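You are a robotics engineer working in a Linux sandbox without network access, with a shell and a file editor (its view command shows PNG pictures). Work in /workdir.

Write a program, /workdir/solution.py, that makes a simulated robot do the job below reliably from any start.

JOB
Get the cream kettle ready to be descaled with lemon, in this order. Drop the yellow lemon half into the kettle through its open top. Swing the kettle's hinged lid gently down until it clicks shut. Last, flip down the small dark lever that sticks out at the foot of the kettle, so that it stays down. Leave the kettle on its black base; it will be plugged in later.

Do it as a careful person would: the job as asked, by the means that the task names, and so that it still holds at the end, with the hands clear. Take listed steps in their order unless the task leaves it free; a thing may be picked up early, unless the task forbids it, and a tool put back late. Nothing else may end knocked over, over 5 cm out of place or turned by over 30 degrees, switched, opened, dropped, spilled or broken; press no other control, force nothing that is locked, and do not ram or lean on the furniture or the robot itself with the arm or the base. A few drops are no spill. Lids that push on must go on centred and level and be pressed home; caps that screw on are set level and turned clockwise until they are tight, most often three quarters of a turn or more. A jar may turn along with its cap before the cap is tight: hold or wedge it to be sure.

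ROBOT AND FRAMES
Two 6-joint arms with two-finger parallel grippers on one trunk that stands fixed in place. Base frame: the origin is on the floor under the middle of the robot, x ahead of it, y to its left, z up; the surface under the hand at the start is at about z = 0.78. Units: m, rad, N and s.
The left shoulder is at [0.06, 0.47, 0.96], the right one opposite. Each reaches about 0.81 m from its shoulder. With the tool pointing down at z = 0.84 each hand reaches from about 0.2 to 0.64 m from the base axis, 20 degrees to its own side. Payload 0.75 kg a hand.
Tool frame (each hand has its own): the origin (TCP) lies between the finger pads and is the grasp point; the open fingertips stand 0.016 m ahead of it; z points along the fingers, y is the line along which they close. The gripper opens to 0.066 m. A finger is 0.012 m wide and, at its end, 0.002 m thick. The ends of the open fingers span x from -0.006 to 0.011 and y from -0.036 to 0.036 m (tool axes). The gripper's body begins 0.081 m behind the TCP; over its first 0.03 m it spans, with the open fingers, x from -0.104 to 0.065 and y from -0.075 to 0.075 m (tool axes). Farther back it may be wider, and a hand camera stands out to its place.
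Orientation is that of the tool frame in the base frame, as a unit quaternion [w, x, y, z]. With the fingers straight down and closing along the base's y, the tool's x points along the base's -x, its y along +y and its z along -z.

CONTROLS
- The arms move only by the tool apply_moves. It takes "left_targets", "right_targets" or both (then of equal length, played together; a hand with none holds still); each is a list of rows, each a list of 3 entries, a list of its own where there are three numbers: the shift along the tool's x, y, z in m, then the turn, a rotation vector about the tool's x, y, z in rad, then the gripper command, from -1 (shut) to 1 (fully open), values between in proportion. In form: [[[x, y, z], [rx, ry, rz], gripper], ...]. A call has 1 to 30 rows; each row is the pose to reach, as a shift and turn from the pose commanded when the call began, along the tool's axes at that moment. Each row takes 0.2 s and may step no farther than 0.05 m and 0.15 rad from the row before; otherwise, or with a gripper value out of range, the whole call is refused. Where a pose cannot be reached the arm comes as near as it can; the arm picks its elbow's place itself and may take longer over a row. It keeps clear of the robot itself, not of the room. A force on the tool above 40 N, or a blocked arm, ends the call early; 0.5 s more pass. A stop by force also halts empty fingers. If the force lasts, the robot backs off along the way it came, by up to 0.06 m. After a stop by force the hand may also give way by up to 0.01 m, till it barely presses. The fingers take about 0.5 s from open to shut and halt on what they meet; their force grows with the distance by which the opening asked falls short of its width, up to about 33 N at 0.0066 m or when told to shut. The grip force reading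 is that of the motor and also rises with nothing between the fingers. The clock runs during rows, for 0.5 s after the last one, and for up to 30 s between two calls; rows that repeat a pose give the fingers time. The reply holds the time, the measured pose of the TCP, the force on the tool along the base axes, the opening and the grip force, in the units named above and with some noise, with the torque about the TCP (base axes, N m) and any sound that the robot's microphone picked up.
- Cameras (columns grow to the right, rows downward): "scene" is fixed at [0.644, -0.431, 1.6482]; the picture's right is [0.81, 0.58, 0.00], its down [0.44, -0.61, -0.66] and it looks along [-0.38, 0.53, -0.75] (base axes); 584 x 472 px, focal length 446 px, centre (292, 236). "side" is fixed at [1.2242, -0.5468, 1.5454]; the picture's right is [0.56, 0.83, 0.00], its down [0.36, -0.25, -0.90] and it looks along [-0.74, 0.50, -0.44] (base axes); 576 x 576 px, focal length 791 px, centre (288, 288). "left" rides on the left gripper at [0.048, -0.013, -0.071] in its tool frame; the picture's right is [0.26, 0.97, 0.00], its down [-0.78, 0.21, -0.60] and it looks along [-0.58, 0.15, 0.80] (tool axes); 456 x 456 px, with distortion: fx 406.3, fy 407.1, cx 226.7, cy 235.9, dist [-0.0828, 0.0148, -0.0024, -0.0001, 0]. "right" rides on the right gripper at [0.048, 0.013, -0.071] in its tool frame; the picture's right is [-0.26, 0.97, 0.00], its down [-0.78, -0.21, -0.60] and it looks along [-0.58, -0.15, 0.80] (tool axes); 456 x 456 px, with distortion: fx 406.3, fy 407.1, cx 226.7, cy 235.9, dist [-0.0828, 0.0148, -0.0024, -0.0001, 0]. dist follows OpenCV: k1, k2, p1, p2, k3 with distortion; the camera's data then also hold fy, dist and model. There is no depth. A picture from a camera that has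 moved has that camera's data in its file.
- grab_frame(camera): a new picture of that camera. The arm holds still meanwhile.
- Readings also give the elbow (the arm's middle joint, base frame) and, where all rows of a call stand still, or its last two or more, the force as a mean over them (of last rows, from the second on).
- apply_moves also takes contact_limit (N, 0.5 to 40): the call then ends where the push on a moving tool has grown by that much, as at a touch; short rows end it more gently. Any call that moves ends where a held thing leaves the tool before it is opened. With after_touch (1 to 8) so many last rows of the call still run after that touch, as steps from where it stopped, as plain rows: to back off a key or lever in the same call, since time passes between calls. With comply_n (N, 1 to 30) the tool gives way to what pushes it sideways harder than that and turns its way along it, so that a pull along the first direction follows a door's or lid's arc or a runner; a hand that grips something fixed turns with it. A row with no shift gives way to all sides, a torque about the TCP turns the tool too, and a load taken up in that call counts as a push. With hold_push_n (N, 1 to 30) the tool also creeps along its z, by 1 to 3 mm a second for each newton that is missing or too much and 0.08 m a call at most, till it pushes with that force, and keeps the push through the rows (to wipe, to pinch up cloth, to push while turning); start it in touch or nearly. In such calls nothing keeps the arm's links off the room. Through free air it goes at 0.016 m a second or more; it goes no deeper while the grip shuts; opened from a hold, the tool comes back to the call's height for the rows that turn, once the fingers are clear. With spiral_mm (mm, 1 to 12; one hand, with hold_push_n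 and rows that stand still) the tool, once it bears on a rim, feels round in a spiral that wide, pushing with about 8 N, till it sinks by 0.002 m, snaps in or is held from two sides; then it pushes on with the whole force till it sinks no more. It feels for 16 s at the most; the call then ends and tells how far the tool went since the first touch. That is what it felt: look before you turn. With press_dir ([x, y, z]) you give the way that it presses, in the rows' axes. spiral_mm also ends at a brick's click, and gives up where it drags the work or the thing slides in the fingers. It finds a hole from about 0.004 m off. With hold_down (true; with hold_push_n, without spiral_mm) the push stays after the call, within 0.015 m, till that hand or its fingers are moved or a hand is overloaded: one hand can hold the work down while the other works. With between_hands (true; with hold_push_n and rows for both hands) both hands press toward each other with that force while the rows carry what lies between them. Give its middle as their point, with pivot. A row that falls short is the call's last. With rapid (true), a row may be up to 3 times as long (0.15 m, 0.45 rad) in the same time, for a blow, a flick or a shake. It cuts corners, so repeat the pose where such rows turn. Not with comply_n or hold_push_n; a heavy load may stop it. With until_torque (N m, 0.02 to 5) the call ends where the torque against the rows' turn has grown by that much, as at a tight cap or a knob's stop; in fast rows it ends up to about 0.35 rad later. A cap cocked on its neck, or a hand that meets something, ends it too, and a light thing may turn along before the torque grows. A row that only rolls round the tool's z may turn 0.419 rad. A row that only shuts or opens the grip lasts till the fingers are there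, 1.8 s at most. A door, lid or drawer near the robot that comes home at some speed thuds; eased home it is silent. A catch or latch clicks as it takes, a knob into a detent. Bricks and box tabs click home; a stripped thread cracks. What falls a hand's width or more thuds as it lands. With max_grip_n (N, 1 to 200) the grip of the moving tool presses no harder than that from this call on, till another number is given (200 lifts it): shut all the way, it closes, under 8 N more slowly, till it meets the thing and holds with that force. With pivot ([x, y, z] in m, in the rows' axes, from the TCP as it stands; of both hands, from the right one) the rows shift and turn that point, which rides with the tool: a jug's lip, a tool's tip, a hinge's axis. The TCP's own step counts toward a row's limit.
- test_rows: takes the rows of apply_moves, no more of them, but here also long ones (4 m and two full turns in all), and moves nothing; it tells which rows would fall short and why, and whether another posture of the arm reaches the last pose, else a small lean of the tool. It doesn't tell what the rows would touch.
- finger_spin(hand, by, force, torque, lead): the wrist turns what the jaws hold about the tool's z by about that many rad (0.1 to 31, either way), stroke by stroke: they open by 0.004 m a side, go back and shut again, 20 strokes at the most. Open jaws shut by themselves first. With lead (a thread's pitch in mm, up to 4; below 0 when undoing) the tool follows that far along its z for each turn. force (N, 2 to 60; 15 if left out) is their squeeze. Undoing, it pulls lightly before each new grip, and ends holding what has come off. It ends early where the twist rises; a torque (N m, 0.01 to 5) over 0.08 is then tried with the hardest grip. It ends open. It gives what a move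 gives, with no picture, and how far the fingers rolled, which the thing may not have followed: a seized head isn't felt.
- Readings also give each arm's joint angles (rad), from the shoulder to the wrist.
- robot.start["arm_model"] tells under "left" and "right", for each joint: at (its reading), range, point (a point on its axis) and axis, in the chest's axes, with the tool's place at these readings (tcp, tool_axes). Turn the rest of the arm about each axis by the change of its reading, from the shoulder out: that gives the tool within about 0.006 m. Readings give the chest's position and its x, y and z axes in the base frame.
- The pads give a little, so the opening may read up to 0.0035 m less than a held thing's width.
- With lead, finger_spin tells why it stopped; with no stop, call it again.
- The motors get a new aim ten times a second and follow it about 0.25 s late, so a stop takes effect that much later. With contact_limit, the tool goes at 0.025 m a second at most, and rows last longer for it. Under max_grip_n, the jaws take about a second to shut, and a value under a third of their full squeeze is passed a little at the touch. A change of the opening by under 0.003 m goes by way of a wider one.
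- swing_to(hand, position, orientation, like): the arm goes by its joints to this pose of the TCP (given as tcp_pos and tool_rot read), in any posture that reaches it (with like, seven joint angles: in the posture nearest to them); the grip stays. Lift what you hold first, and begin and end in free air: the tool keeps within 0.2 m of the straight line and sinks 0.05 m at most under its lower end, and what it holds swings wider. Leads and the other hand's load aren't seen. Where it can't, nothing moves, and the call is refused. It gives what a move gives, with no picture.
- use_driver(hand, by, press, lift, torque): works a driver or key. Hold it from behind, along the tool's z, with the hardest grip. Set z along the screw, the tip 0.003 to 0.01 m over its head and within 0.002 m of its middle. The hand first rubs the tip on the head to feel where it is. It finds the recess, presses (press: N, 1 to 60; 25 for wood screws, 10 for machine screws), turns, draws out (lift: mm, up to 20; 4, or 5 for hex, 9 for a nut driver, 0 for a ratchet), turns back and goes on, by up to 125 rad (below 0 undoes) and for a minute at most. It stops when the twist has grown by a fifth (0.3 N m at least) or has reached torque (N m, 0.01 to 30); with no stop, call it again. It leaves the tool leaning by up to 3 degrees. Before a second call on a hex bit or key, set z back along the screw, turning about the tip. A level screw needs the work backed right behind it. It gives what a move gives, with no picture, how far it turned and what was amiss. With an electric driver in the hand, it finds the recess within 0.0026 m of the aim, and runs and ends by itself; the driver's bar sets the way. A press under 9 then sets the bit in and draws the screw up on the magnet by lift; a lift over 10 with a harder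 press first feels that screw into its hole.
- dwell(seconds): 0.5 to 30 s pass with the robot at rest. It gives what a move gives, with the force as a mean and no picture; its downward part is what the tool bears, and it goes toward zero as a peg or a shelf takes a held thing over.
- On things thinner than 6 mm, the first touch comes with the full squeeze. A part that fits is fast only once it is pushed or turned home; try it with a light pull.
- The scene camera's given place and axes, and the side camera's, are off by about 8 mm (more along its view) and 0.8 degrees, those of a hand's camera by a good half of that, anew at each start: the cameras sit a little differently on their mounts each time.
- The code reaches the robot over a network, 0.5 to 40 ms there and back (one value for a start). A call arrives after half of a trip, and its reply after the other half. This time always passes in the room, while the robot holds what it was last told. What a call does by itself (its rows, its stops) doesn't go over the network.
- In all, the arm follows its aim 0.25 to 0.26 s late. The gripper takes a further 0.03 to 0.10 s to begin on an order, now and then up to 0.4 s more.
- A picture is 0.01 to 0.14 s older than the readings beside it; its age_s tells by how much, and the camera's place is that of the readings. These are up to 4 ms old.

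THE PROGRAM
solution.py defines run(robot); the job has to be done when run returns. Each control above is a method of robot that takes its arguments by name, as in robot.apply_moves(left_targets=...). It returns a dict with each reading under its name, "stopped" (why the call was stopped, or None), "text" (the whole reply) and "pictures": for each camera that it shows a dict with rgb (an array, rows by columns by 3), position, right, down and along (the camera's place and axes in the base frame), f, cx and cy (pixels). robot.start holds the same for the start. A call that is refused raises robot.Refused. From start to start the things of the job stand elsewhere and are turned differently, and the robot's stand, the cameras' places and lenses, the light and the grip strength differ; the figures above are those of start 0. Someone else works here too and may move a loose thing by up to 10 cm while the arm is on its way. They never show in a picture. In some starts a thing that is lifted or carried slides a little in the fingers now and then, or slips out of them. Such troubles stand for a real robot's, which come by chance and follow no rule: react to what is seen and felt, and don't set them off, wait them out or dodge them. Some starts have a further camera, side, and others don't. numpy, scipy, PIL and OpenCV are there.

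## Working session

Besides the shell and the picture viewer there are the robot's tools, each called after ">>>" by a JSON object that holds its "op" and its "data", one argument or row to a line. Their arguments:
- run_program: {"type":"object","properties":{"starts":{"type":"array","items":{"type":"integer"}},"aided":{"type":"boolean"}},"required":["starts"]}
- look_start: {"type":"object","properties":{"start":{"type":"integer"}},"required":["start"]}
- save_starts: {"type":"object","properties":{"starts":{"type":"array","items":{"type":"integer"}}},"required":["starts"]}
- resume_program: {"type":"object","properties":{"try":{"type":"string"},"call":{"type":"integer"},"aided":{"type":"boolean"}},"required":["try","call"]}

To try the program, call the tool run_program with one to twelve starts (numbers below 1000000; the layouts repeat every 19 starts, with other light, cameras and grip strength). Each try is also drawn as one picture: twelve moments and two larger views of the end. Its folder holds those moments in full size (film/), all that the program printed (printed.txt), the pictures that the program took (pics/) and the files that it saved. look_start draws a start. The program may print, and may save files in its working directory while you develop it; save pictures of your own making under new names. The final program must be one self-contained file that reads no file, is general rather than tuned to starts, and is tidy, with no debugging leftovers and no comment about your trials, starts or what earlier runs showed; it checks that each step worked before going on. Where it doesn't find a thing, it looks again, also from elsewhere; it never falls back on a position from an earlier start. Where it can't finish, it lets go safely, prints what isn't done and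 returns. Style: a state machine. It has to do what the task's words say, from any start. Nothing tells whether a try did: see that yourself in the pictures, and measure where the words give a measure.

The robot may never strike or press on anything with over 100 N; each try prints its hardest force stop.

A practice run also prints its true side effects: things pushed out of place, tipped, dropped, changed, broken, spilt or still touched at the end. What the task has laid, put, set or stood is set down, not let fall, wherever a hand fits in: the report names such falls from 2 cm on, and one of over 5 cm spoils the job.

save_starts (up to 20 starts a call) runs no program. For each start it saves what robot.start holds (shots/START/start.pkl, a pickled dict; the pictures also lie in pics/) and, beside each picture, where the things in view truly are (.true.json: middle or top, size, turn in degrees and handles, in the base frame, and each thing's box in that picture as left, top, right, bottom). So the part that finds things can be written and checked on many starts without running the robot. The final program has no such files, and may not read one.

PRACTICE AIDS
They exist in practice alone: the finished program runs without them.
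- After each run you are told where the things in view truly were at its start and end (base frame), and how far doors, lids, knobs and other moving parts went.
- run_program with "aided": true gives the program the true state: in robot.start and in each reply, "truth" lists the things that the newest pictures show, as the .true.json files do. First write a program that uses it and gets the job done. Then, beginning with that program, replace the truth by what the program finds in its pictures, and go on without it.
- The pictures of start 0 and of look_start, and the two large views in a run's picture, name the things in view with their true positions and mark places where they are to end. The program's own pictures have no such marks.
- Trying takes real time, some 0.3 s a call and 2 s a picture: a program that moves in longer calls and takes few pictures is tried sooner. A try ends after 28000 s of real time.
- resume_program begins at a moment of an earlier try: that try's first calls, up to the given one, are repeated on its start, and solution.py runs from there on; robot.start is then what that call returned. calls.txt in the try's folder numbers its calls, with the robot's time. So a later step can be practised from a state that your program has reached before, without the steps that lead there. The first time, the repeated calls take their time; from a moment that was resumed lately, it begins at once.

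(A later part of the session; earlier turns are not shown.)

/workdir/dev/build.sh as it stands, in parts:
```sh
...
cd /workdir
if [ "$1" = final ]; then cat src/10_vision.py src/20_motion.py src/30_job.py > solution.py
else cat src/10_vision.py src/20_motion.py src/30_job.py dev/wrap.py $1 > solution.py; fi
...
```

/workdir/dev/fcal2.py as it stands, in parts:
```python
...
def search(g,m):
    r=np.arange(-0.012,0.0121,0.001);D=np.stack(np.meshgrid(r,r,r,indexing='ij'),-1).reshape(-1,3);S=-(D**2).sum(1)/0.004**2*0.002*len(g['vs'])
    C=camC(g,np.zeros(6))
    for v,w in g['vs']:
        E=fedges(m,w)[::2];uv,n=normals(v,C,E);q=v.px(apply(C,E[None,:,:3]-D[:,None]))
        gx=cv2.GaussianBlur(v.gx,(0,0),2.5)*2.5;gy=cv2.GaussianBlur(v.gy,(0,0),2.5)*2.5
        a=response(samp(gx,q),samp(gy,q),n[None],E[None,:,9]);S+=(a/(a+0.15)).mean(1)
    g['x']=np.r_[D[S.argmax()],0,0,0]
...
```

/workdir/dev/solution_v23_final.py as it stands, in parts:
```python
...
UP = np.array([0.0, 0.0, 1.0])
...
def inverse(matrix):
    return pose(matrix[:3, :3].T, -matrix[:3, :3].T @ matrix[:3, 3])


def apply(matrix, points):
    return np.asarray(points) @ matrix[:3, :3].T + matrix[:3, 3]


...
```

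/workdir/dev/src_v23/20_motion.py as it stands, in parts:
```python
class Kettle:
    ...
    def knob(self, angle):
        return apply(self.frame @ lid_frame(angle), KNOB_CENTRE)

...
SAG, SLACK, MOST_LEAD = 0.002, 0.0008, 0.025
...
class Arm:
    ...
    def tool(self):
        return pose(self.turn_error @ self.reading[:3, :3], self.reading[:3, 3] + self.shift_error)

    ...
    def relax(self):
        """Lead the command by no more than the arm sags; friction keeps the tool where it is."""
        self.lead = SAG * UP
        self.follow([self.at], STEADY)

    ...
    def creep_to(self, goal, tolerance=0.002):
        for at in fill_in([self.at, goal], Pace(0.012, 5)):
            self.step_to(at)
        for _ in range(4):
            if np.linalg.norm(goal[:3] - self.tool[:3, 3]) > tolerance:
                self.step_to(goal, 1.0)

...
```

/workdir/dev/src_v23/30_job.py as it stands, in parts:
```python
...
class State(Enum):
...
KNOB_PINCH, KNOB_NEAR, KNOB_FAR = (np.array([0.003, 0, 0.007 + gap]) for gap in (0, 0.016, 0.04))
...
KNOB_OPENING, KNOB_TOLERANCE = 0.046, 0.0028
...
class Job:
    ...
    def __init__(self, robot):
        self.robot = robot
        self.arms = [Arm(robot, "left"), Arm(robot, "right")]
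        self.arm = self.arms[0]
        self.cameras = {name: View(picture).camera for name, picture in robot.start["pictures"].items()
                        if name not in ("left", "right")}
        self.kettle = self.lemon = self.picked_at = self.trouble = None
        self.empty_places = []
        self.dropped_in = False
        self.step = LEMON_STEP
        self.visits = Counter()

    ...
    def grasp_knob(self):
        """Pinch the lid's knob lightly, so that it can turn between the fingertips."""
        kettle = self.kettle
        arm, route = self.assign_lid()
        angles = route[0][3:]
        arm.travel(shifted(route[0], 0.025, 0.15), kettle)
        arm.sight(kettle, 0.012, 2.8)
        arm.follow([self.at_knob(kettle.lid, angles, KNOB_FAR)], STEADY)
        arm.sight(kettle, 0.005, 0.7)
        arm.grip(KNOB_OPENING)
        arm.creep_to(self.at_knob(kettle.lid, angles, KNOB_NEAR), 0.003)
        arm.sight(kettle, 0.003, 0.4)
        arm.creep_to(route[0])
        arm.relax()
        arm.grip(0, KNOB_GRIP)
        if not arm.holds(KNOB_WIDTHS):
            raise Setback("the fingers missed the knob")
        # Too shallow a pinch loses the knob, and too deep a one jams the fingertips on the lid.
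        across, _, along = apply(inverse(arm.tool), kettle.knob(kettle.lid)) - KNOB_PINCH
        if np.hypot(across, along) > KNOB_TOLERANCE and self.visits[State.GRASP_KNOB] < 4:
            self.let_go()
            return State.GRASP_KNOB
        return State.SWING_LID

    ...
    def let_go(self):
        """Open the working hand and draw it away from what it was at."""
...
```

```bash
cd /workdir; awk '/== grasp_knob/{f=1} f' runs/024_start411/log.txt | cut -c1-190 | sed 's/ang=\[90. 55.  0.\] //; s/half=[^k]*//' | head -105
```

```text
== grasp_knob
 48 t=80.1 r n=9 p=[ 0.4651 -0.2361  1.1023] miss=[-2.9 -0.8 -1.1] lead=[0. 0. 0.] w=0.066 gf=0.0 F=[-14.9, -1.3, -5.7] 
 49 ['right'] kettle=[0.47, -0.031, 0.894]/0 lid=[0.47, -0.074, 1.072]/81.8 switch=[0.373, -0.056, 0.818]/0.0
    fit09 q=0.63 shift=[ 0.5 -6.3 10.8] turn=[-3.8 -2.  -1.6]
 50 t=85.1 r n=8 p=[ 0.4684 -0.1203  1.0987] miss=[-0.3 -2.2 -2.6] lead=[0. 0. 0.] w=0.066 gf=0.1 F=[-16.1, -10.0, -6.1] 
 51 ['right'] kettle=[0.47, -0.031, 0.894]/0 lid=[0.47, -0.074, 1.072]/81.8 switch=[0.373, -0.056, 0.818]/0.0
    fit10 q=0.65 shift=[-4.4 -3.2 -3.9] turn=[0.7 0.2 0.4]
 52 t=88.4 r n=3 p=[ 0.4721 -0.1243  1.0953] miss=[ 3.4 -6.2 -6. ] lead=[0. 0. 0.] w=0.0462 gf=0.1 F=[-13.2, -6.2, -3.9] 
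 53 t=89.8 r n=4 p=[ 0.4656 -0.1064  1.0965] miss=[-3.2  1.8  2. ] lead=[-2.1  4.3  4.2] w=0.0462 gf=0.0 F=[-12.7, -8.2, -3.5] 
 54 t=91.2 r n=4 p=[ 0.4672 -0.0967  1.0879] miss=[-1.6  1.7  0.3] lead=[-0.2  3.5  3.2] w=0.0462 gf=0.1 F=[-15.5, -10.5, -5.6] 
 55 ['right'] kettle=[0.47, -0.031, 0.894]/0 lid=[0.47, -0.074, 1.072]/81.8 switch=[0.373, -0.056, 0.818]/0.0
    fit11 q=0.68 shift=[-1.1 -1.2 -0.9] turn=[0.2 0.1 0.1]
 56 t=93.8 r n=3 p=[ 0.4696 -0.0902  1.0822] miss=[ 0.6  1.6 -0.8] lead=[1.5 3.5 3.2] w=0.0462 gf=0.0 F=[-15.3, -10.6, -4.4] 
 57 t=95.0 r n=3 p=[ 0.4691 -0.0851  1.0783] miss=[ 0.1  0.2 -0.1] lead=[1.5 2.9 3.2] w=0.0462 gf=0.1 F=[-15.0, -11.2, -4.4] 
 58 t=95.9 r n=2 p=[ 0.4695 -0.0847  1.0776] miss=[ 0.5  0.6 -0.8] lead=[0. 0. 2.] w=0.0462 gf=0.0 F=[6.7, 3.3, 5.1] 
 59 t=98.9 r n=3 p=[ 0.468  -0.0837  1.0741] miss=[-1.   1.6 -4.3] lead=[0. 0. 2.] w=0.0211 gf=6.8 F=[1.1, 0.0, 0.8] 
 60 t=100.2 r n=3 p=[ 0.4682 -0.0841  1.0735] miss=[-0.8  1.2 -4.9] lead=[0. 0. 2.] w=0.046 gf=0.1 F=[0.6, 0.1, 0.4] 
 61 t=101.8 r n=5 p=[ 0.4726 -0.1232  1.1056] miss=[  3.9   3.  -22.8] lead=[0. 0. 0.] w=0.046 gf=0.1 F=[-1.1, 0.7, -9.2] 
 62 t=103.1 r n=3 p=[ 0.4727 -0.1237  1.1067] miss=[  4.    2.5 -21.7] lead=[0. 0. 0.] w=0.066 gf=0.1 F=[-0.6, 1.5, -8.0] 
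== grasp_knob
 63 t=104.7 r n=5 p=[ 0.4747 -0.2342  1.0887] miss=[  6.7   1.1 -14.7] lead=[0. 0. 0.] w=0.066 gf=0.0 F=[17.8, 6.2, 2.7] 
 64 ['right'] kettle=[0.47, -0.032, 0.894]/0 lid=[0.47, -0.074, 1.072]/82.0 switch=[0.374, -0.056, 0.818]/0.0
    fit12 q=0.61 shift=[4.1 3.5 4. ] turn=[-0.6 -1.  -0.6]
 65 t=109.8 r n=8 p=[ 0.4672 -0.1195  1.0983] miss=[-1.6 -1.5 -3. ] lead=[0. 0. 0.] w=0.066 gf=0.1 F=[-15.5, -10.0, -4.9] 
 66 ['right'] kettle=[0.47, -0.032, 0.894]/0 lid=[0.47, -0.074, 1.072]/82.0 switch=[0.374, -0.056, 0.818]/0.0
    fit13 q=0.62 shift=[-3.4 -2.1 -4. ] turn=[0.5 0.4 0.3]
 67 t=113.2 r n=3 p=[ 0.4699 -0.1224  1.0951] miss=[ 1.2 -4.3 -6.3] lead=[0. 0. 0.] w=0.0462 gf=0.0 F=[-15.9, -8.0, -4.8] 
 68 t=114.6 r n=4 p=[ 0.4676 -0.1075  1.0956] miss=[-1.2  0.7  1.1] lead=[-0.3  2.8  4.4] w=0.0462 gf=0.1 F=[-15.5, -9.1, -6.4] 
 69 t=115.9 r n=4 p=[ 0.4673 -0.0976  1.0887] miss=[-1.5  0.8  1.1] lead=[-0.   2.8  4.1] w=0.0462 gf=0.0 F=[-15.4, -10.2, -4.8] 
 70 ['right'] kettle=[0.47, -0.032, 0.894]/0 lid=[0.47, -0.074, 1.072]/82.0 switch=[0.374, -0.056, 0.818]/0.0
    fit14 q=0.62 shift=[-0.7 -0.9 -0.5] turn=[0.1 0.1 0.1]
 71 t=119.1 r n=3 p=[ 0.4693 -0.0917  1.0839] miss=[0.4 0.2 0.9] lead=[1.8 2.8 4.1] w=0.0462 gf=0.1 F=[-14.6, -10.4, -5.1] 
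 72 t=120.3 r n=3 p=[ 0.47   -0.0847  1.0786] miss=[1.1 0.7 0.2] lead=[1.8 2.8 3.9] w=0.0462 gf=0.0 F=[-15.7, -11.1, -3.7] 
 73 t=121.2 r n=2 p=[ 0.4698 -0.0851  1.0755] miss=[ 0.9  0.3 -2.9] lead=[0. 0. 2.] w=0.0462 gf=0.0 F=[8.7, 4.2, 6.9] 
 74 t=124.2 r n=3 p=[ 0.4684 -0.0838  1.071 ] miss=[-0.5  1.6 -7.4] lead=[0. 0. 2.] w=0.0208 gf=6.6 F=[3.3, 2.0, 1.2] 
 75 t=125.5 r n=3 p=[ 0.4694 -0.0846  1.0712] miss=[ 0.5  0.8 -7.2] lead=[0. 0. 2.] w=0.046 gf=0.0 F=[-0.8, -0.3, -0.7] 
 76 t=127.1 r n=5 p=[ 0.4722 -0.1225  1.1058] miss=[  3.5   3.8 -22.6] lead=[0. 0. 0.] w=0.046 gf=0.0 F=[3.0, 1.8, -6.2] 
 77 t=128.4 r n=3 p=[ 0.4722 -0.1227  1.1067] miss=[  3.5   3.6 -21.7] lead=[0. 0. 0.] w=0.0657 gf=0.0 F=[1.6, 2.7, -6.6] 
== grasp_knob
 78 t=130.0 r n=5 p=[ 0.4732 -0.2361  1.0913] miss=[  5.2  -0.7 -12.1] lead=[0. 0. 0.] w=0.0657 gf=0.1 F=[17.7, 6.2, 2.3] 
 79 ['right'] kettle=[0.471, -0.032, 0.894]/0 lid=[0.471, -0.075, 1.072]/81.7 switch=[0.374, -0.058, 0.818]/0.0
    fit15 q=0.64 shift=[4.4 6.  4.4] turn=[-0.5 -0.6 -1. ]
 80 t=134.9 r n=8 p=[ 0.4677 -0.1216  1.0982] miss=[-1.  -3.5 -3.1] lead=[0. 0. 0.] w=0.0657 gf=0.0 F=[-16.2, -8.9, -4.2] 
 81 ['right'] kettle=[0.471, -0.032, 0.894]/0 lid=[0.471, -0.075, 1.072]/81.7 switch=[0.374, -0.058, 0.818]/0.0
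    fit16 q=0.60 shift=[-3.3 -3.2 -4. ] turn=[0.4 0.4 0.2]
 82 t=138.3 r n=3 p=[ 0.4713 -0.1245  1.0944] miss=[ 2.6 -6.4 -7. ] lead=[0. 0. 0.] w=0.0458 gf=0.0 F=[-13.4, -8.1, -3.8] 
 83 t=139.7 r n=4 p=[ 0.4659 -0.1066  1.096 ] miss=[-2.9  1.6  1.5] lead=[-1.4  4.5  4.9] w=0.0458 gf=0.0 F=[-16.6, -10.2, -5.2] 
 84 t=141.0 r n=4 p=[ 0.4676 -0.0967  1.0884] miss=[-1.3  1.7  0.8] lead=[0.3 3.8 4.4] w=0.0458 gf=0.1 F=[-15.2, -10.1, -4.0] 
 85 ['right'] kettle=[0.471, -0.032, 0.894]/0 lid=[0.471, -0.075, 1.072]/81.7 switch=[0.374, -0.058, 0.818]/0.0
    fit17 q=0.64 shift=[-0.8 -1.6 -0.5] turn=[0.1 0.1 0.1]
 86 t=143.9 r n=3 p=[ 0.4681 -0.0901  1.0841] miss=[-0.9  1.7  1.1] lead=[1.3 3.8 4.2] w=0.0458 gf=0.1 F=[-14.5, -9.4, -4.2] 
 87 t=145.0 r n=3 p=[ 0.469  -0.0848  1.0785] miss=[-0.   0.5  0.1] lead=[1.4 3.1 3.9] w=0.0458 gf=0.1 F=[-14.8, -9.9, -3.6] 
 88 t=146.0 r n=2 p=[ 0.4688 -0.0849  1.0752] miss=[-0.2  0.4 -3.2] lead=[0. 0. 2.] w=0.0458 gf=0.0 F=[7.9, 4.1, 5.8] 
 89 t=148.9 r n=3 p=[ 0.4677 -0.0831  1.0732] miss=[-1.3  2.2 -5.2] lead=[0. 0. 2.] w=0.0211 gf=6.8 F=[-1.2, -1.5, 1.4] 
 90 t=150.2 r n=3 p=[ 0.4684 -0.0842  1.072 ] miss=[-0.6  1.1 -6.4] lead=[0. 0. 2.] w=0.0458 gf=0.1 F=[3.8, 1.7, 1.9] 
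 91 t=151.8 r n=5 p=[ 0.4716 -0.1231  1.1061] miss=[  2.9   3.2 -22.3] lead=[0. 0. 0.] w=0.0458 gf=0.1 F=[0.0, 1.5, -9.5] 
 92 t=153.1 r n=3 p=[ 0.4716 -0.1236  1.1084] miss=[  2.9   2.7 -20. ] lead=[0. 0. 0.] w=0.066 gf=0.0 F=[0.6, 0.7, -6.5] 
== grasp_knob
 93 t=154.7 r n=5 p=[ 0.4724 -0.2335  1.0906] miss=[  4.4   1.8 -12.8] lead=[0. 0. 0.] w=0.066 gf=0.1 F=[19.1, 5.3, 2.8] 
 94 ['right'] kettle=[0.471, -0.032, 0.894]/0 lid=[0.471, -0.075, 1.072]/81.8 switch=[0.375, -0.058, 0.818]/0.0
    fit18 q=0.65 shift=[5.  5.9 5.9] turn=[-0.8 -0.  -0.7]
 95 t=159.8 r n=8 p=[ 0.4666 -0.1202  1.0984] miss=[-2.2 -2.1 -3. ] lead=[0. 0. 0.] w=0.066 gf=0.0 F=[-17.0, -10.1, -5.3] 
 96 ['right'] kettle=[0.471, -0.032, 0.894]/0 lid=[0.471, -0.075, 1.072]/81.8 switch=[0.375, -0.058, 0.818]/0.0
    fit19 q=0.63 shift=[-3.9 -4.3 -4.6] turn=[0.6 0.3 0.4]
 97 t=163.1 r n=3 p=[ 0.4721 -0.1233  1.0945] miss=[ 3.4 -5.2 -6.9] lead=[0. 0. 0.] w=0.046 gf=0.0 F=[-17.9, -9.0, -4.8] 
 98 t=164.5 r n=4 p=[ 0.4658 -0.1063  1.0957] miss=[-3.   2.   1.2] lead=[-2.1  3.5  4.9] w=0.046 gf=0.0 F=[-13.9, -9.8, -5.7] 
 99 t=165.8 r n=4 p=[ 0.4674 -0.0976  1.089 ] miss=[-1.5  0.8  1.4] lead=[-0.3  2.6  4.5] w=0.046 gf=0.1 F=[-15.8, -10.8, -4.6] 
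100 ['right'] kettle=[0.471, -0.032, 0.894]/0 lid=[0.471, -0.075, 1.072]/81.8 switch=[0.375, -0.058, 0.818]/0.0
    fit20 q=0.66 shift=[-0.8 -1.6 -0.7] turn=[0.2 0.1 0.2]
101 t=168.6 r n=3 p=[ 0.469  -0.0911  1.0844] miss=[0.1 0.8 1.4] lead=[1.  2.6 4.3] w=0.046 gf=0.0 F=[-11.7, -8.3, -1.9] 
102 t=169.8 r n=3 p=[ 0.4688 -0.0847  1.0791] miss=[-0.1  0.6  0.7] lead=[1.  2.6 3.8] w=0.046 gf=0.1 F=[-12.4, -8.2, -1.5] 
103 t=170.7 r n=2 p=[ 0.4686 -0.0848  1.077 ] miss=[-0.3  0.5 -1.4] lead=[0. 0. 2.] w=0.046 gf=0.1 F=[7.0, 3.8, 5.9] 
104 t=173.5 r n=3 p=[ 0.4678 -0.0835  1.0746] miss=[-1.1  1.8 -3.8] lead=[0. 0. 2.] w=0.0215 gf=5.2 F=[2.3, 1.9, 3.4] 
== swing_lid
105 t=174.6 r n=3 p=[ 0.4674 -0.0782  1.0754] miss=[-0.5 -2.8  0.1] lead=[0. 0. 2.] w=0.0215 gf=5.2 F=[-15.9, -10.8, 0.5] 
106 t=175.8 r n=3 p=[ 0.4672 -0.0683  1.0753] miss=[-0.7 -1.1  0.1] lead=[0.  1.6 2. ] w=0.0215 gf=5.1 F=[-15.0, -12.0, -0.1] 
107 t=176.9 r n=3 p=[ 0.467 -0.059  1.074] miss=[-1.   0.1 -0.2] lead=[0.  1.8 2. ] w=0.0215 gf=5.3 F=[-15.3, -11.5, -0.6] 
108 t=178.1 r n=3 p=[ 0.4668 -0.0504  1.0721] miss=[-1.2  0.8 -0.2] lead=[0.1 1.8 2. ] w=0.0215 gf=5.1 F=[-16.3, -12.5, 0.5] 
109 t=179.2 r n=3 p=[ 0.467  -0.0434  1.0691] miss=[-1.1  0.1 -0.5] lead=[0.5 1.8 2. ] w=0.0213 gf=6.0 F=[-16.9, -13.4, -0.2] 
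110 t=180.4 r n=3 p=[ 0.4669 -0.0364  1.0652] miss=[-1.2 -0.3 -1. ] lead=[0.7 1.8 2. ] w=0.0216 gf=7.0 F=[-17.9, -13.6, 0.0] 
111 t=181.5 r n=3 p=[ 0.4686 -0.031   1.0617] miss=[ 0.5 -1.9 -0.3] lead=[1.  1.8 2.2] w=0.0217 gf=7.3 F=[-19.1, -17.2, -1.3] 
112 t=183.2 r n=3 p=[ 0.4699 -0.0251  1.0587] miss=[ 1.7 -2.5  1.6] lead=[1.  2.7 2.2] w=0.0223 gf=6.4 F=[-17.4, -18.9, 0.2] 
113 t=184.3 r n=3 p=[ 0.4705 -0.0202  1.0568] miss=[ 2.3 -3.5  5.3] lead=[0.3 4.  1.5] w=0.0224 gf=7.2 F=[-13.7, -17.0, 3.8] 
114 t=185.5 r n=3 p=[ 0.467  -0.007   1.0355] miss=[-1.3  4.3 -9.9] lead=[-0.9  6.2 -2.1] w=0.0233 gf=5.5 F=[-17.9, -16.0, -0.9] 
115 t=186.6 r n=3 p=[ 0.4672 -0.0065  1.0358] miss=[-1.1  0.1 -2.9] lead=[-0.6  3.4  5.2] w=0.0233 gf=5.6 F=[-20.8, -18.2, 0.8] 
116 t=187.8 r n=3 p=[ 0.4663 -0.0018  1.0307] miss=[-2.   0.9 -0.8] lead=[-0.3  3.4  6.8] w=0.0237 gf=6.0 F=[-16.5, -16.6, 0.1] 
117 t=188.7 r n=2 p=[4.6620e-01 1.0000e-04 1.0284e+00] miss=[-2.1  1.7 -0.7] lead=[0.7 3.3 6.9] w=0.0236 gf=5.9 F=[-20.1, -16.7, 0.4] 
118 t=189.7 r n=2 p=[4.6630e-01 8.0000e-04 1.0263e+00] miss=[-2.   1.3 -0.3] lead=[1.7 2.6 6.9] w=0.0236 gf=5.9 F=[-19.5, -17.3, -0.6] 
119 t=190.6 r n=2 p=[0.467  0.0018 1.0238] miss=[-1.3  1.3 -0.2] lead=[2.7 2.3 6.9] w=0.0236 gf=6.0 F=[-16.7, -13.7, -0.4] 
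120 t=191.6 r n=2 p=[0.4677 0.0024 1.0228] miss=[-0.6  1.   1.3] lead=[3.1 1.8 6.9] w=0.0236 gf=5.5 F=[-19.5, -15.8, -0.7]  heard: click
121 t=192.5 r n=2 p=[0.4683 0.0029 1.0224] miss=[-0.   1.5  0.9] lead=[0. 0. 2.] w=0.0236 gf=5.9 F=[12.5, 7.8, 10.8] 
122 t=193.8 r n=3 p=[0.4692 0.0031 1.0214] miss=[ 0.9  1.7 -0.1] lead=[0. 0. 2.] w=0.0468 gf=0.0 F=[14.8, 9.5, 7.7] 
123 t=195.4 r n=5 p=[ 0.4711 -0.0364  1.0485] miss=[  3.    3.2 -23. ] lead=[0. 0. 0.] w=0.0465 gf=0.0 F=[14.6, 11.6, -1.0] 
124 t=196.7 r n=3 p=[ 0.4719 -0.037   1.0486] miss=[  3.8   2.6 -22.9] lead=[0. 0. 0.] w=0.0658 gf=0.0 F=[16.8, 13.0, 1.3] 
== check_lid
125 t=199.1 r n=9 p=[ 0.3192 -0.1753  1.1099] miss=[  2.2   4.1 -10.1] lead=[0. 0. 0.] ang=[48. 15.  0.] w=0.0658 gf=0.1 F=[11.3, 12.8, 5.6] 
126 ['right'] kettle=[0.469, -0.025, 0.894]/0 lid=[0.473, 0.019, 1.018]/-0.0 switch=[0.371, -0.042, 0.818]/0.0
    fit21 q=0.56 shift=[-16.1  -2.5  -9.1] turn=[2.8 1.6 6.3]
    likeliest (0, 0.0) 0.42 [0.42, 0.33, 0.24, 0.2, 0.18, 0.17, 0.16, 0.16, 0.13, 0.12, 0.1, 0.08, 0.08, 0.09, 0.13, 0.11, 0.11, 0.12, 0.11, 0.15]
== check_lever
127 t=205.9 r n=10 p=[ 0.2923 -0.1087  0.9006] miss=[2.7 0.8 1.3] lead=[0. 0. 0.] ang=[30. 45.  0.] w=0.0658 gf=0.1 F=[2.4, 2.1, 4.2] 
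128 ['right'] kettle=[0.469, -0.025, 0.894]/0 lid=[0.473, 0.019, 1.018]/-0.0 switch=[0.371, -0.042, 0.818]/0.0
    fit22 q=0.61 shift=[-13.4 -11.4  -2. ] turn=[-2.5  3.5 -4.9]
    likeliest (0.0, 1) 0.49 [0.4, 0.48, 0.49, 0.38, 0.37, 0.19, 0.2, 0.18, 0.17, 0.17, 0.18, 0.2]
== press_lever
```

```bash
cd /workdir; cat > dev/pinchstat.py <<'EOF'
import re, sys, glob, numpy as np
def vec(s): return np.array([float(x) for x in s.replace(',', ' ').split()])
for d in sys.argv[1:]:
    try: L = open(d + '/log.txt').read().splitlines()
    except FileNotFoundError: continue
    k = [l for l in L if l.startswith('kettle ')]
    blocks = []; cur = None
    for l in L:
        if l.startswith('=='):
            cur = [] ; blocks.append((l[3:], cur))
        elif cur is not None: cur.append(l)
    out = []
    for name, b in blocks:
        mv = [re.search(r'miss=\[(.*?)\] lead=\[(.*?)\] ang=\[(.*?)\] w=(\S+) gf=(\S+) F=\[(.*?)\]', l) for l in b]
        mv = [m for m in mv if m]
        if name == 'grasp_knob':
            for i, m in enumerate(mv):
                if float(m[4]) < 0.03:
                    out.append(f"[{vec(mv[i-2][1])[2]:.1f}>{vec(mv[i-1][1])[2]:.1f}>{vec(m[1])[2]:.1f} y{vec(m[1])[1]:.1f} ld{vec(mv[i-2][2])[2]:.1f}]"); ang = vec(m[3]); break
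        if name == 'swing_lid' and mv:
            held = [m for m in mv if 0.015 < float(m[4]) < 0.03][1:-1]
            if held: out.append(f"swing n={len(held)} maxz={max(abs(vec(m[1])[2]) for m in held):.1f} maxF={max(np.linalg.norm(vec(m[6])) for m in held):.0f} ang={ang[:2]}")
    print(d.split('/')[-1], k[0][7:24] if k else '', *out)
EOF
python dev/pinchstat.py runs/01[5-9]_* runs/02*
```

```text
015_start200 [0.5237 0.0013 0. [-1.1>-2.1>-3.0 y1.0 ld4.7] swing n=16 maxz=3.8 maxF=26 ang=[77. 60.]
015_start204 [ 0.4681 -0.0513  [0.5>0.4>0.0 y-0.9 ld-4.1] swing n=18 maxz=4.5 maxF=24 ang=[89. 55.]
015_start211 [ 0.5182 -0.0578  [-0.3>-0.3>-0.3 y0.8 ld0.1] swing n=17 maxz=2.2 maxF=23 ang=[84. 55.]
015_start216 [ 0.5194 -0.0481  [-0.9>-0.8>-1.2 y-1.9 ld-2.5] swing n=16 maxz=3.4 maxF=23 ang=[83. 55.]
015_start217 [ 0.5204 -0.0921  [1.0>1.7>1.9 y0.3 ld-4.1] swing n=17 maxz=5.2 maxF=26 ang=[89. 55.]
015_start220 [ 0.4788 -0.0455  [-1.4>-1.4>-1.1 y-0.6 ld0.4] swing n=17 maxz=3.1 maxF=22 ang=[89. 55.]
016_start200 [0.5237 0.0013 0. [-0.6>-0.5>-0.2 y2.4 ld3.2] swing n=16 maxz=3.9 maxF=27 ang=[77. 60.]
016_start204 [ 0.4681 -0.0512  [0.2>0.1>0.3 y-0.4 ld-5.2] swing n=17 maxz=2.5 maxF=24 ang=[89. 55.]
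016_start212 [ 0.4715 -0.0535  [-1.1>-0.1>-0.3 y0.3 ld-4.1] swing n=16 maxz=4.3 maxF=24 ang=[90. 55.]
016_start216 [ 0.5193 -0.0482  [-0.3>-0.2>-2.6 y-2.3 ld-2.0] swing n=16 maxz=1.3 maxF=20 ang=[83. 55.]
016_start217 [ 0.5204 -0.0921  [-1.4>0.4>1.9 y1.1 ld-1.1] swing n=16 maxz=4.1 maxF=26 ang=[89. 55.]
016_start220 [ 0.4788 -0.0455  [-0.2>0.3>0.3 y-3.0 ld-4.2] swing n=16 maxz=2.1 maxF=17 ang=[89. 55.]
017_start222 [ 0.4664 -0.0563  [-1.2>-0.0>0.2 y-0.4 ld-4.3] swing n=16 maxz=3.7 maxF=20 ang=[90. 55.]
017_start223 [ 0.47  -0.043  0 [0.6>0.5>0.4 y-1.5 ld-4.4] swing n=17 maxz=2.4 maxF=23 ang=[90. 55.]
017_start224 [ 0.4221 -0.1076  [0.3>-0.2>-0.2 y-1.1 ld-4.5] swing n=17 maxz=3.0 maxF=16 ang=[89. 55.]
017_start225 [ 0.4182 -0.0448  [1.4>1.3>0.9 y-2.0 ld-1.7] swing n=17 maxz=2.5 maxF=19 ang=[90. 55.]
017_start226 [ 0.4293 -0.0512  [1.0>0.7>1.8 y-0.2 ld-4.8] swing n=17 maxz=3.9 maxF=18 ang=[90. 55.]
017_start227 [ 0.4136 -0.0479  [1.2>1.0>0.9 y-0.4 ld-1.5] swing n=17 maxz=2.4 maxF=16 ang=[90. 55.]
017_start228 [ 0.4823 -0.098   [0.5>0.6>0.9 y-0.9 ld-4.5] swing n=16 maxz=2.5 maxF=19 ang=[90. 55.]
017_start229 [ 0.4642 -0.0601  [-1.4>-0.2>0.4 y-1.4 ld-5.9] swing n=17 maxz=3.2 maxF=21 ang=[90. 55.]
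017_start230 [ 0.5228 -0.0571  [-0.3>-0.2>-0.3 y0.0 ld-1.1] swing n=17 maxz=3.2 maxF=24 ang=[84. 55.]
017_start231 [ 0.4804 -0.0553  [0.9>0.9>1.1 y0.2 ld-2.3] swing n=17 maxz=3.0 maxF=20 ang=[89. 55.]
017_start232 [ 0.5106 -0.0476  [0.4>0.4>0.3 y-1.8 ld-2.9] swing n=17 maxz=3.5 maxF=29 ang=[90. 55.]
017_start233 [0.5164 0.0102 0. [-0.2>-0.4>-0.2 y0.1 ld-1.3] swing n=16 maxz=4.9 maxF=30 ang=[78. 60.]
018_start100 [0.5267 0.0061 0. [0.9>1.0>0.3 y-0.6 ld-1.7] swing n=17 maxz=3.8 maxF=27 ang=[78. 60.]
018_start101 [ 0.4011 -0.0498  [-0.2>-0.6>-0.1 y0.1 ld-5.2] swing n=16 maxz=4.3 maxF=19 ang=[90. 55.]
018_start102 [ 0.5118 -0.0576  [-0.3>1.6>1.0 y-0.9 ld-1.5] swing n=17 maxz=2.6 maxF=22 ang=[84. 55.]
018_start103 [ 0.5333 -0.096   [-0.3>0.3>0.5 y-0.1 ld-5.8] swing n=16 maxz=2.7 maxF=23 ang=[90. 55.]
018_start104 [ 0.5211 -0.0986  [0.7>0.9>0.0 y-1.0 ld-3.1] swing n=17 maxz=4.0 maxF=22 ang=[90. 55.]
018_start105 [ 0.5235 -0.0102  [0.2>0.2>-0.5 y-1.1 ld-1.5] swing n=17 maxz=3.1 maxF=24 ang=[79. 60.]
018_start106 [ 0.4704 -0.0443  [0.0>-0.1>-0.3 y-0.4 ld-2.2] swing n=17 maxz=3.1 maxF=22 ang=[89. 55.]
018_start107 [ 0.4622 -0.0024  [-1.6>-2.0>-1.7 y-0.4 ld-4.9] swing n=17 maxz=4.2 maxF=25 ang=[90. 55.]
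018_start108 [ 0.4592 -0.0443  [1.5>0.7>0.1 y-1.7 ld-4.7] swing n=16 maxz=3.7 maxF=16 ang=[89. 55.]
018_start109 [ 0.474  -0.0414 
018_start110 [ 0.4136 -0.0994  [0.4>-0.1>0.7 y-0.9 ld-6.0] [-0.5>-0.9>-1.1 y-2.0 ld-5.6] swing n=17 maxz=4.6 maxF=18 ang=[90. 55.]
018_start111 [ 0.4226 -0.056   [1.2>1.1>-0.3 y-0.2 ld-1.9] swing n=17 maxz=3.2 maxF=19 ang=[90. 55.]
019_start200 [0.5237 0.0013 0. [0.5>0.1>0.5 y1.7 ld4.3] [0.2>0.4>0.4 y0.9 ld4.5] [-1.0>-1.3>-1.0 y1.1 ld3.3] [-0.2>0.2>-0.5 y2.2 ld4.2] swing n=17 maxz=3.5 maxF=27 ang=[83. 60.]
019_start204 [ 0.4681 -0.0512  [0.1>0.6>1.2 y-1.1 ld-5.1] [-1.3>-0.3>0.2 y-0.6 ld-4.3] swing n=17 maxz=3.0 maxF=23 ang=[89. 55.]
019_start216 [ 0.5194 -0.0482  [0.1>0.1>0.5 y-2.1 ld-2.6] [-0.5>2.4>4.4 y-1.6 ld-5.3] [-0.4>-0.4>2.5 y-2.4 ld-4.9] [-0.6>-0.2>0.2 y-1.8 ld-2.3] swing n=16 maxz=3.1 maxF=22 ang=[89. 55.]
019_start220 [ 0.4788 -0.0455  [-0.7>0.1>-0.1 y-2.4 ld-4.6] [-1.8>0.4>0.7 y-1.0 ld-4.1] [-0.7>-0.8>-0.4 y-1.3 ld-2.1] [0.7>0.3>0.4 y-2.1 ld-2.9] swing n=17 maxz=2.4 maxF=19 ang=[89. 55.]
022_start105 [ 0.5235 -0.0102  [0.2>0.2>0.2 y-0.6 ld-1.3] swing n=17 maxz=3.8 maxF=25 ang=[79. 60.]
022_start109 [ 0.474  -0.0414 
022_start110 [ 0.4136 -0.0994  [0.8>0.4>0.3 y-1.2 ld-5.7] swing n=2 maxz=0.3 maxF=17 ang=[90. 55.]
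022_start207 [ 0.4142 -0.0579  [-1.7>-1.0>-0.4 y-1.7 ld-6.6] swing n=17 maxz=3.0 maxF=19 ang=[90. 55.]
022_start225 [ 0.4182 -0.0448  [-0.8>-1.7>-0.7 y-2.0 ld-7.2] swing n=17 maxz=3.7 maxF=18 ang=[90. 55.]
022_start316 [0.4724 0.0032 0. [0.4>-4.8>-7.2 y-1.1 ld2.1] [0.5>-3.2>-3.7 y-0.9 ld1.3] [-0.6>-5.8>-7.0 y-0.6 ld2.1] [1.0>-2.5>-4.8 y-1.0 ld-1.0] swing n=16 maxz=1.6 maxF=19 ang=[90. 55.]
024_start411 [ 0.4695 -0.0072  [-0.1>-0.8>-4.3 y1.6 ld3.2] [0.2>-2.9>-7.4 y1.6 ld3.9] [0.1>-3.2>-5.2 y2.2 ld3.9] [0.7>-1.4>-3.8 y1.8 ld3.8] swing n=15 maxz=9.9 maxF=28 ang=[90. 55.]
```

```bash
cd /workdir; python - <<'EOF'
import re
p='src/20_motion.py'; s=open(p).read()
s=s.replace('''        """Lead the command by no more than the arm sags; friction keeps the tool where it is."""
        self.lead = SAG * UP
''','''        """After a descent, lead the command only against the arm's sag; friction keeps the tool where it is."""
        self.lead = (SAG + 2 * max(self.lead[2], 0)) * UP
''')
open(p,'w').write(s)
p='src/30_job.py'; s=open(p).read()
s=s.replace('''        self.empty_places = []
        self.dropped_in = False
''','''        self.empty_places, self.pinch_drift = [], np.zeros(3)
        self.dropped_in = False
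''')
s=s.replace('''        arm.creep_to(route[0])
        arm.relax()
''','''        arm.creep_to(route[0] - np.r_[self.pinch_drift, 0, 0, 0])
        arm.relax()
''')
s=s.replace('''        across, _, along = apply(inverse(arm.tool), kettle.knob(kettle.lid)) - KNOB_PINCH
        if np.hypot(across, along) > KNOB_TOLERANCE and self.visits[State.GRASP_KNOB] < 4:
            self.let_go()
''','''        miss = (KNOB_PINCH - apply(inverse(arm.tool), kettle.knob(kettle.lid))) * [1, 0, 1]
        if np.linalg.norm(miss) > KNOB_TOLERANCE and self.visits[State.GRASP_KNOB] < 4:
            self.pinch_drift += 0.6 * arm.tool[:3, :3] @ miss
            self.let_go()
''')
open(p,'w').write(s)
EOF
diff -r src dev/src_v23; grep -n "relax()" src/*.py; dev/build.sh; grep -h -B2 -A1 "lead=\[0. 0. 2.\].*w=0.06" runs/022_start*/log.txt runs/024_start411/log.txt | cut -c1-150 | head -40
```

```text
diff -r src/20_motion.py dev/src_v23/20_motion.py
287,288c287,288
<         """After a descent, lead the command only against the arm's sag; friction keeps the tool where it is."""
<         self.lead = (SAG + 2 * max(self.lead[2], 0)) * UP
---
>         """Lead the command by no more than the arm sags; friction keeps the tool where it is."""
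>         self.lead = SAG * UP
diff -r src/30_job.py dev/src_v23/30_job.py
51c51
<         self.empty_places, self.pinch_drift = [], np.zeros(3)
---
>         self.empty_places = []
316c316
<         arm.creep_to(route[0] - np.r_[self.pinch_drift, 0, 0, 0])
---
>         arm.creep_to(route[0])
322,324c322,323
<         miss = (KNOB_PINCH - apply(inverse(arm.tool), kettle.knob(kettle.lid))) * [1, 0, 1]
<         if np.linalg.norm(miss) > KNOB_TOLERANCE and self.visits[State.GRASP_KNOB] < 4:
<             self.pinch_drift += 0.6 * arm.tool[:3, :3] @ miss
---
>         across, _, along = apply(inverse(arm.tool), kettle.knob(kettle.lid)) - KNOB_PINCH
>         if np.hypot(across, along) > KNOB_TOLERANCE and self.visits[State.GRASP_KNOB] < 4:
src/30_job.py:217:        arm.relax()
src/30_job.py:317:        arm.relax()
src/30_job.py:341:        arm.relax()
1346 solution.py
 22 t=40.8 l n=4 p=[0.4645 0.2114 0.8142] miss=[1.1 0.5 1.1] lead=[-1.6  2.6 -5.4] ang=[ -53.   20. -180.] w=0.0659 gf=0.1 F=[3.0, -1.5, 6.3] 
 23 t=42.1 l n=4 p=[0.4636 0.2117 0.8019] miss=[ 0.2  0.8 -0.2] lead=[-1.8  2.6 -5.7] ang=[ -53.   20. -180.] w=0.0659 gf=0.0 F=[1.6, -1.4, 5.8] 
 24 t=43.0 l n=2 p=[0.4614 0.2122 0.8012] miss=[-2.   1.3 -0.9] lead=[0. 0. 2.] ang=[ -53.   20. -180.] w=0.0658 gf=0.1 F=[-7.2, 5.3, -1.4] 
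 25 t=45.0 l n=3 p=[0.4606 0.2113 0.8014] miss=[-2.8  0.4 -0.7] lead=[0. 0. 2.] ang=[ -53.   20. -180.] w=0.0464 gf=12.6 F=[-5.8, 5.2, -0.4] 
--
 44 t=73.3 l n=4 p=[0.4615 0.1621 0.8159] miss=[ 1.3 -0.8  1.1] lead=[-0.7  2.2 -5.9] ang=[ -58.   20. -180.] w=0.0663 gf=0.1 F=[2.9, -2.4, 5.4] 
 45 t=74.7 l n=4 p=[0.4618 0.1623 0.8042] miss=[ 1.6 -0.6  0.4] lead=[-1.   2.2 -6.1] ang=[ -58.   20. -180.] w=0.0663 gf=0.1 F=[2.2, -2.7, 5.8] 
 46 t=75.6 l n=2 p=[0.4596 0.1635 0.8033] miss=[-0.6  0.6 -0.5] lead=[0. 0. 2.] ang=[ -58.   20. -180.] w=0.0662 gf=0.0 F=[-2.0, 2.1, -0.5] 
 47 t=78.2 l n=3 p=[0.458  0.1627 0.8034] miss=[-2.2 -0.2 -0.4] lead=[0. 0. 2.] ang=[ -58.   20. -180.] w=0.0467 gf=12.5 F=[-0.1, -0.5, -0.1] 
--
 22 t=39.5 l n=4 p=[0.3951 0.1845 0.8155] miss=[ 1.3 -0.9  1.8] lead=[-0.9 -0.6 -1.3] ang=[ -60.   20. -180.] w=0.0658 gf=0.0 F=[4.2, -2.7, 6.3] 
 23 t=40.8 l n=4 p=[0.3952 0.1856 0.8031] miss=[1.4 0.2 0.4] lead=[-1.3 -0.6 -2.1] ang=[ -60.   20. -180.] w=0.0658 gf=0.0 F=[2.4, -2.2, 6.3] 
 24 t=41.8 l n=2 p=[0.395  0.1871 0.8026] miss=[ 1.2  1.7 -0.1] lead=[0. 0. 2.] ang=[ -60.   20. -180.] w=0.0658 gf=0.0 F=[-2.6, 0.2, -0.3] 
 25 t=43.7 l n=3 p=[0.3956 0.1879 0.8025] miss=[ 1.8  2.5 -0.2] lead=[0. 0. 2.] ang=[ -60.   20. -180.] w=0.0476 gf=11.5 F=[4.7, -2.7, 3.1] 
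--
 22 t=40.7 l n=4 p=[0.3452 0.1404 0.8108] miss=[ 0.8  0.7 -1. ] lead=[-2.1 -0.1 -3. ] ang=[ -69.   20. -180.] w=0.066 gf=0.1 F=[1.6, -2.8, 6.0] 
 23 t=42.1 l n=4 p=[0.3448 0.1406 0.8006] miss=[ 0.4  0.9 -0.2] lead=[-2.1 -0.1 -2.9] ang=[ -69.   20. -180.] w=0.066 gf=0.1 F=[2.7, -2.8, 5.9] 
 24 t=43.0 l n=2 p=[0.3433 0.1418 0.7996] miss=[-1.1  2.1 -1.2] lead=[0. 0. 2.] ang=[ -69.   20. -180.] w=0.066 gf=0.0 F=[-3.5, 2.9, 0.0] 
 25 t=44.7 l n=3 p=[0.343  0.1435 0.7992] miss=[-1.4  3.8 -1.6] lead=[0. 0. 2.] ang=[ -69.   20. -180.] w=0.0457 gf=11.9 F=[-8.6, 7.6, -0.2] 
--
 22 t=42.4 l n=4 p=[0.3392 0.2398 0.8119] miss=[0.5 0.2 0.8] lead=[-2.6 -0.1 -2.6] ang=[ -60.   20. -180.] w=0.066 gf=0.2 F=[1.9, -1.8, 5.9] 
 23 t=43.7 l n=4 p=[0.339  0.2396 0.8005] miss=[ 0.3 -0.   0.4] lead=[-2.6 -0.1 -2.6] ang=[ -60.   20. -180.] w=0.066 gf=0.0 F=[2.4, -1.6, 6.7] 
 24 t=44.6 l n=2 p=[0.3375 0.2411 0.7998] miss=[-1.2  1.5 -0.3] lead=[0. 0. 2.] ang=[ -60.   20. -180.] w=0.066 gf=0.1 F=[-2.3, 0.7, -2.2] 
 25 t=46.3 l n=3 p=[0.3383 0.2418 0.7998] miss=[-0.4  2.2 -0.3] lead=[0. 0. 2.] ang=[ -60.   20. -180.] w=0.0465 gf=11.8 F=[-3.8, 1.7, 0.3] 
--
 22 t=43.3 l n=4 p=[0.4529 0.1637 0.8067] miss=[-0.5 -1.5  0.1] lead=[ 0.1  2.5 -5.8] ang=[ -59.   20. -180.] w=0.0657 gf=0.1 F=[0.7, 0.4, 4.8] 
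 23 t=44.6 l n=4 p=[0.4539 0.1642 0.7962] miss=[ 0.5 -1.   0.6] lead=[ 0.1  3.  -5.8] ang=[ -59.   20. -180.] w=0.0657 gf=0.1 F=[2.5, -2.2, 5.7] 
 24 t=45.5 l n=2 p=[0.4523 0.1656 0.7955] miss=[-1.1  0.4 -0.1] lead=[0. 0. 2.] ang=[ -59.   20. -180.] w=0.0657 gf=0.0 F=[-0.7, 1.5, -2.2] 
 25 t=47.6 l n=3 p=[0.4515 0.1655 0.7954] miss=[-1.9  0.3 -0.2] lead=[0. 0. 2.] ang=[ -59.   20. -180.] w=0.0455 gf=11.6 F=[4.9, -3.8, 0.9] 
--
 31 t=55.9 l n=4 p=[0.3692 0.1251 0.8105] miss=[ 1.1 -0.5  1. ] lead=[-0.2  2.8 -6.3] ang=[ -68.   20. -180.] w=0.066 gf=0.0 F=[1.0, -2.7, 7.2] 
 32 t=57.3 l n=4 p=[0.3694 0.1247 0.7994] miss=[ 1.3 -0.9  0.9] lead=[-0.4  2.8 -6.5] ang=[ -68.   20. -180.] w=0.066 gf=0.1 F=[2.4, -2.2, 4.8] 
 33 t=58.2 l n=2 p=[0.3674 0.1271 0.7984] miss=[-0.7  1.5 -0.1] lead=[0. 0. 2.] ang=[ -68.   20. -180.] w=0.066 gf=0.1 F=[-1.9, 2.9, -1.5] 
 34 t=60.1 l n=3 p=[0.3669 0.1273 0.7984] miss=[-1.2  1.7 -0.1] lead=[0. 0. 2.] ang=[ -68.   20. -180.] w=0.0463 gf=12.5 F=[-2.2, 3.8, -0.9] 
--
 52 t=85.1 l n=4 p=[0.4283 0.1182 0.8132] miss=[-0.5 -0.4 -0.5] lead=[ 3.5 -2.6  4.9] ang=[ -64.   32. -180.] w=0.0656 gf=0.1 F=[-8.1, 6.8, 4.6] 
 53 t=86.4 l n=4 p=[0.4294 0.1169 0.8038] miss=[ 0.6 -1.7  1.1] lead=[ 3.5 -2.6  4.9] ang=[ -64.   32. -180.] w=0.0656 gf=0.2 F=[-4.0, 4.4, 5.1] 
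 54 t=87.3 l n=2 p=[0.4279 0.118  0.8018] miss=[-0.9 -0.6 -0.9] lead=[0. 0. 2.] ang=[ -64.   32. -180.] w=0.0656 gf=0.1 F=[4.7, -2.3, 4.1] 
 55 t=89.6 l n=3 p=[0.4278 0.1192 0.8004] miss=[-1.   0.6 -2.3] lead=[0. 0. 2.] ang=[ -64.   32. -180.] w=0.046 gf=12.2 F=[-2.7, 3.5, 3.2] 
--
```

>>> {"op": "run_program", "data": {
  "starts": [411,316,200,107],
  "aided": true
}}

```text
start 411: the program ran to its end; ended at 163 s after 99 calls; force stops 0; side effects: none; picture: runs/025_start411/film.png
truly, at the start (base frame, m): lemon half middle [0.388, 0.199, 0.797], turned -44.0 degrees; kettle middle [0.47, -0.031, 0.894], turned -90.0 degrees; kettle lid middle [0.471, -0.053, 1.052], turned to 81.8 degrees (shut 0.0, open 82.0); kettle switch middle [0.373, -0.056, 0.818], turned to 0.0 degrees (shut 0.0, open 14.0); kettle base plug middle [0.438, -0.33, 0.801], turned -90.0 degrees; kettle base middle [0.47, 0.0, 0.791], turned -90.0 degrees
truly, at the end (base frame, m): lemon half middle [0.477, -0.006, 0.827], turned -45.0 degrees; kettle middle [0.47, -0.031, 0.894], turned -91.0 degrees; kettle lid middle [0.471, -0.003, 0.995], turned to -0.0 degrees (shut 0.0, open 82.0); kettle switch middle [0.374, -0.053, 0.809], turned to 14.0 degrees (shut 0.0, open 14.0); kettle base plug middle [0.438, -0.33, 0.801], turned -90.0 degrees; kettle base cord middle [0.451, -0.201, 0.789]
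truly, parts that move: kettle lid turns from 0 (shut) to 82 (open) degrees: 81.8 at the start, -0 to 82 on the way, -0 at the end; kettle switch turns from 0 (shut) to 14 (open) degrees: 0 at the start, 0 to 14 on the way, 14 at the end; left table drawer slides from 0 (shut) to 320 (open) mm: 0 at the start, 0 to 0 on the way, 0 at the end; right table drawer slides from 0 (shut) to 320 (open) mm: 0 at the start, 0 to 0 on the way, 0 at the end
maxF 23.7 [LEMON] [LID] [LEVER]

start 316: the program ran to its end; ended at 208 s after 125 calls; force stops 0; side effects: none; picture: runs/025_start316/film.png
truly, at the start (base frame, m): lemon half middle [0.388, 0.199, 0.797], turned -44.0 degrees; kettle middle [0.47, -0.031, 0.894], turned -90.0 degrees; kettle lid middle [0.471, -0.053, 1.052], turned to 81.8 degrees (shut 0.0, open 82.0); kettle switch middle [0.373, -0.056, 0.818], turned to 0.0 degrees (shut 0.0, open 14.0); kettle base cord middle [0.451, -0.201, 0.789]
truly, at the end (base frame, m): lemon half middle [0.485, -0.024, 0.827], turned -68.0 degrees; kettle middle [0.47, -0.031, 0.894], turned -91.0 degrees; kettle lid middle [0.471, -0.003, 0.995], turned to -0.0 degrees (shut 0.0, open 82.0); kettle switch middle [0.374, -0.053, 0.809], turned to 14.0 degrees (shut 0.0, open 14.0); kettle base plug middle [0.438, -0.33, 0.801], turned -90.0 degrees
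truly, parts that move: kettle lid turns from 0 (shut) to 82 (open) degrees: 81.8 at the start, -0 to 82 on the way, -0 at the end; kettle switch turns from 0 (shut) to 14 (open) degrees: 0 at the start, 0 to 14 on the way, 14 at the end; right table drawer slides from 0 (shut) to 320 (open) mm: 0 at the start, 0 to 0 on the way, 0 at the end
maxF 22.1 find_kettle find_lemon reach_lemon grasp_lemon reach_lemon grasp_lemon carry_lemon drop_lemon check_lemon check_lid grasp_knob grasp_knob swing_lid check_lid [LEVER]

start 200: the program ran to its end; ended at 189 s after 114 calls; force stops 0; side effects: none; picture: runs/025_start200/film.png
truly, at the start (base frame, m): lemon half middle [0.469, 0.21, 0.797], turned -79.0 degrees; kettle middle [0.52, -0.031, 0.894], turned -90.0 degrees; kettle lid middle [0.521, -0.053, 1.052], turned to 81.8 degrees (shut 0.0, open 82.0); kettle switch middle [0.423, -0.056, 0.818], turned to 0.0 degrees (shut 0.0, open 14.0); kettle base plug middle [0.488, -0.33, 0.801], turned -90.0 degrees
truly, at the end (base frame, m): lemon half middle [0.538, -0.034, 0.827], turned -132.0 degrees; kettle middle [0.52, -0.029, 0.894], turned -91.0 degrees; kettle lid middle [0.521, -0.001, 0.995], turned to -0.0 degrees (shut 0.0, open 82.0); kettle switch middle [0.424, -0.051, 0.809], turned to 14.0 degrees (shut 0.0, open 14.0); kettle base plug middle [0.488, -0.33, 0.801], turned -90.0 degrees
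truly, parts that move: kettle lid turns from 0 (shut) to 82 (open) degrees: 81.8 at the start, -0 to 82 on the way, -0 at the end; kettle switch turns from 0 (shut) to 14 (open) degrees: 0 at the start, 0 to 14 on the way, 14 at the end
maxF 28.4 [LEMON] check_lid grasp_knob grasp_knob swing_lid check_lid [LEVER]

start 107: the program ran to its end; ended at 158 s after 97 calls; force stops 0; side effects: none; picture: runs/025_start107/film.png
truly, at the start (base frame, m): lemon half middle [0.388, 0.199, 0.797], turned -44.0 degrees; kettle middle [0.47, -0.032, 0.894], turned -90.0 degrees; kettle lid middle [0.471, -0.053, 1.052], turned to 81.8 degrees (shut 0.0, open 82.0); kettle switch middle [0.373, -0.056, 0.818], turned to 0.0 degrees (shut 0.0, open 14.0); kettle base cord middle [0.451, -0.201, 0.789]
truly, at the end (base frame, m): lemon half middle [0.483, -0.019, 0.827], turned -44.0 degrees; kettle middle [0.47, -0.031, 0.894], turned -91.0 degrees; kettle lid middle [0.471, -0.003, 0.995], turned to -0.0 degrees (shut 0.0, open 82.0); kettle switch middle [0.374, -0.053, 0.809], turned to 14.0 degrees (shut 0.0, open 14.0); kettle base plug middle [0.438, -0.33, 0.801], turned -90.0 degrees; kettle base cord middle [0.451, -0.201, 0.789]
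truly, parts that move: kettle lid turns from 0 (shut) to 82 (open) degrees: 81.8 at the start, -0 to 81.9 on the way, -0 at the end; kettle switch turns from 0 (shut) to 14 (open) degrees: 0 at the start, 0 to 14 on the way, 14 at the end; right table drawer slides from 0 (shut) to 320 (open) mm: 0 at the start, 0 to 0 on the way, 0 at the end
maxF 22.3 [LEMON] [LID] [LEVER]
```

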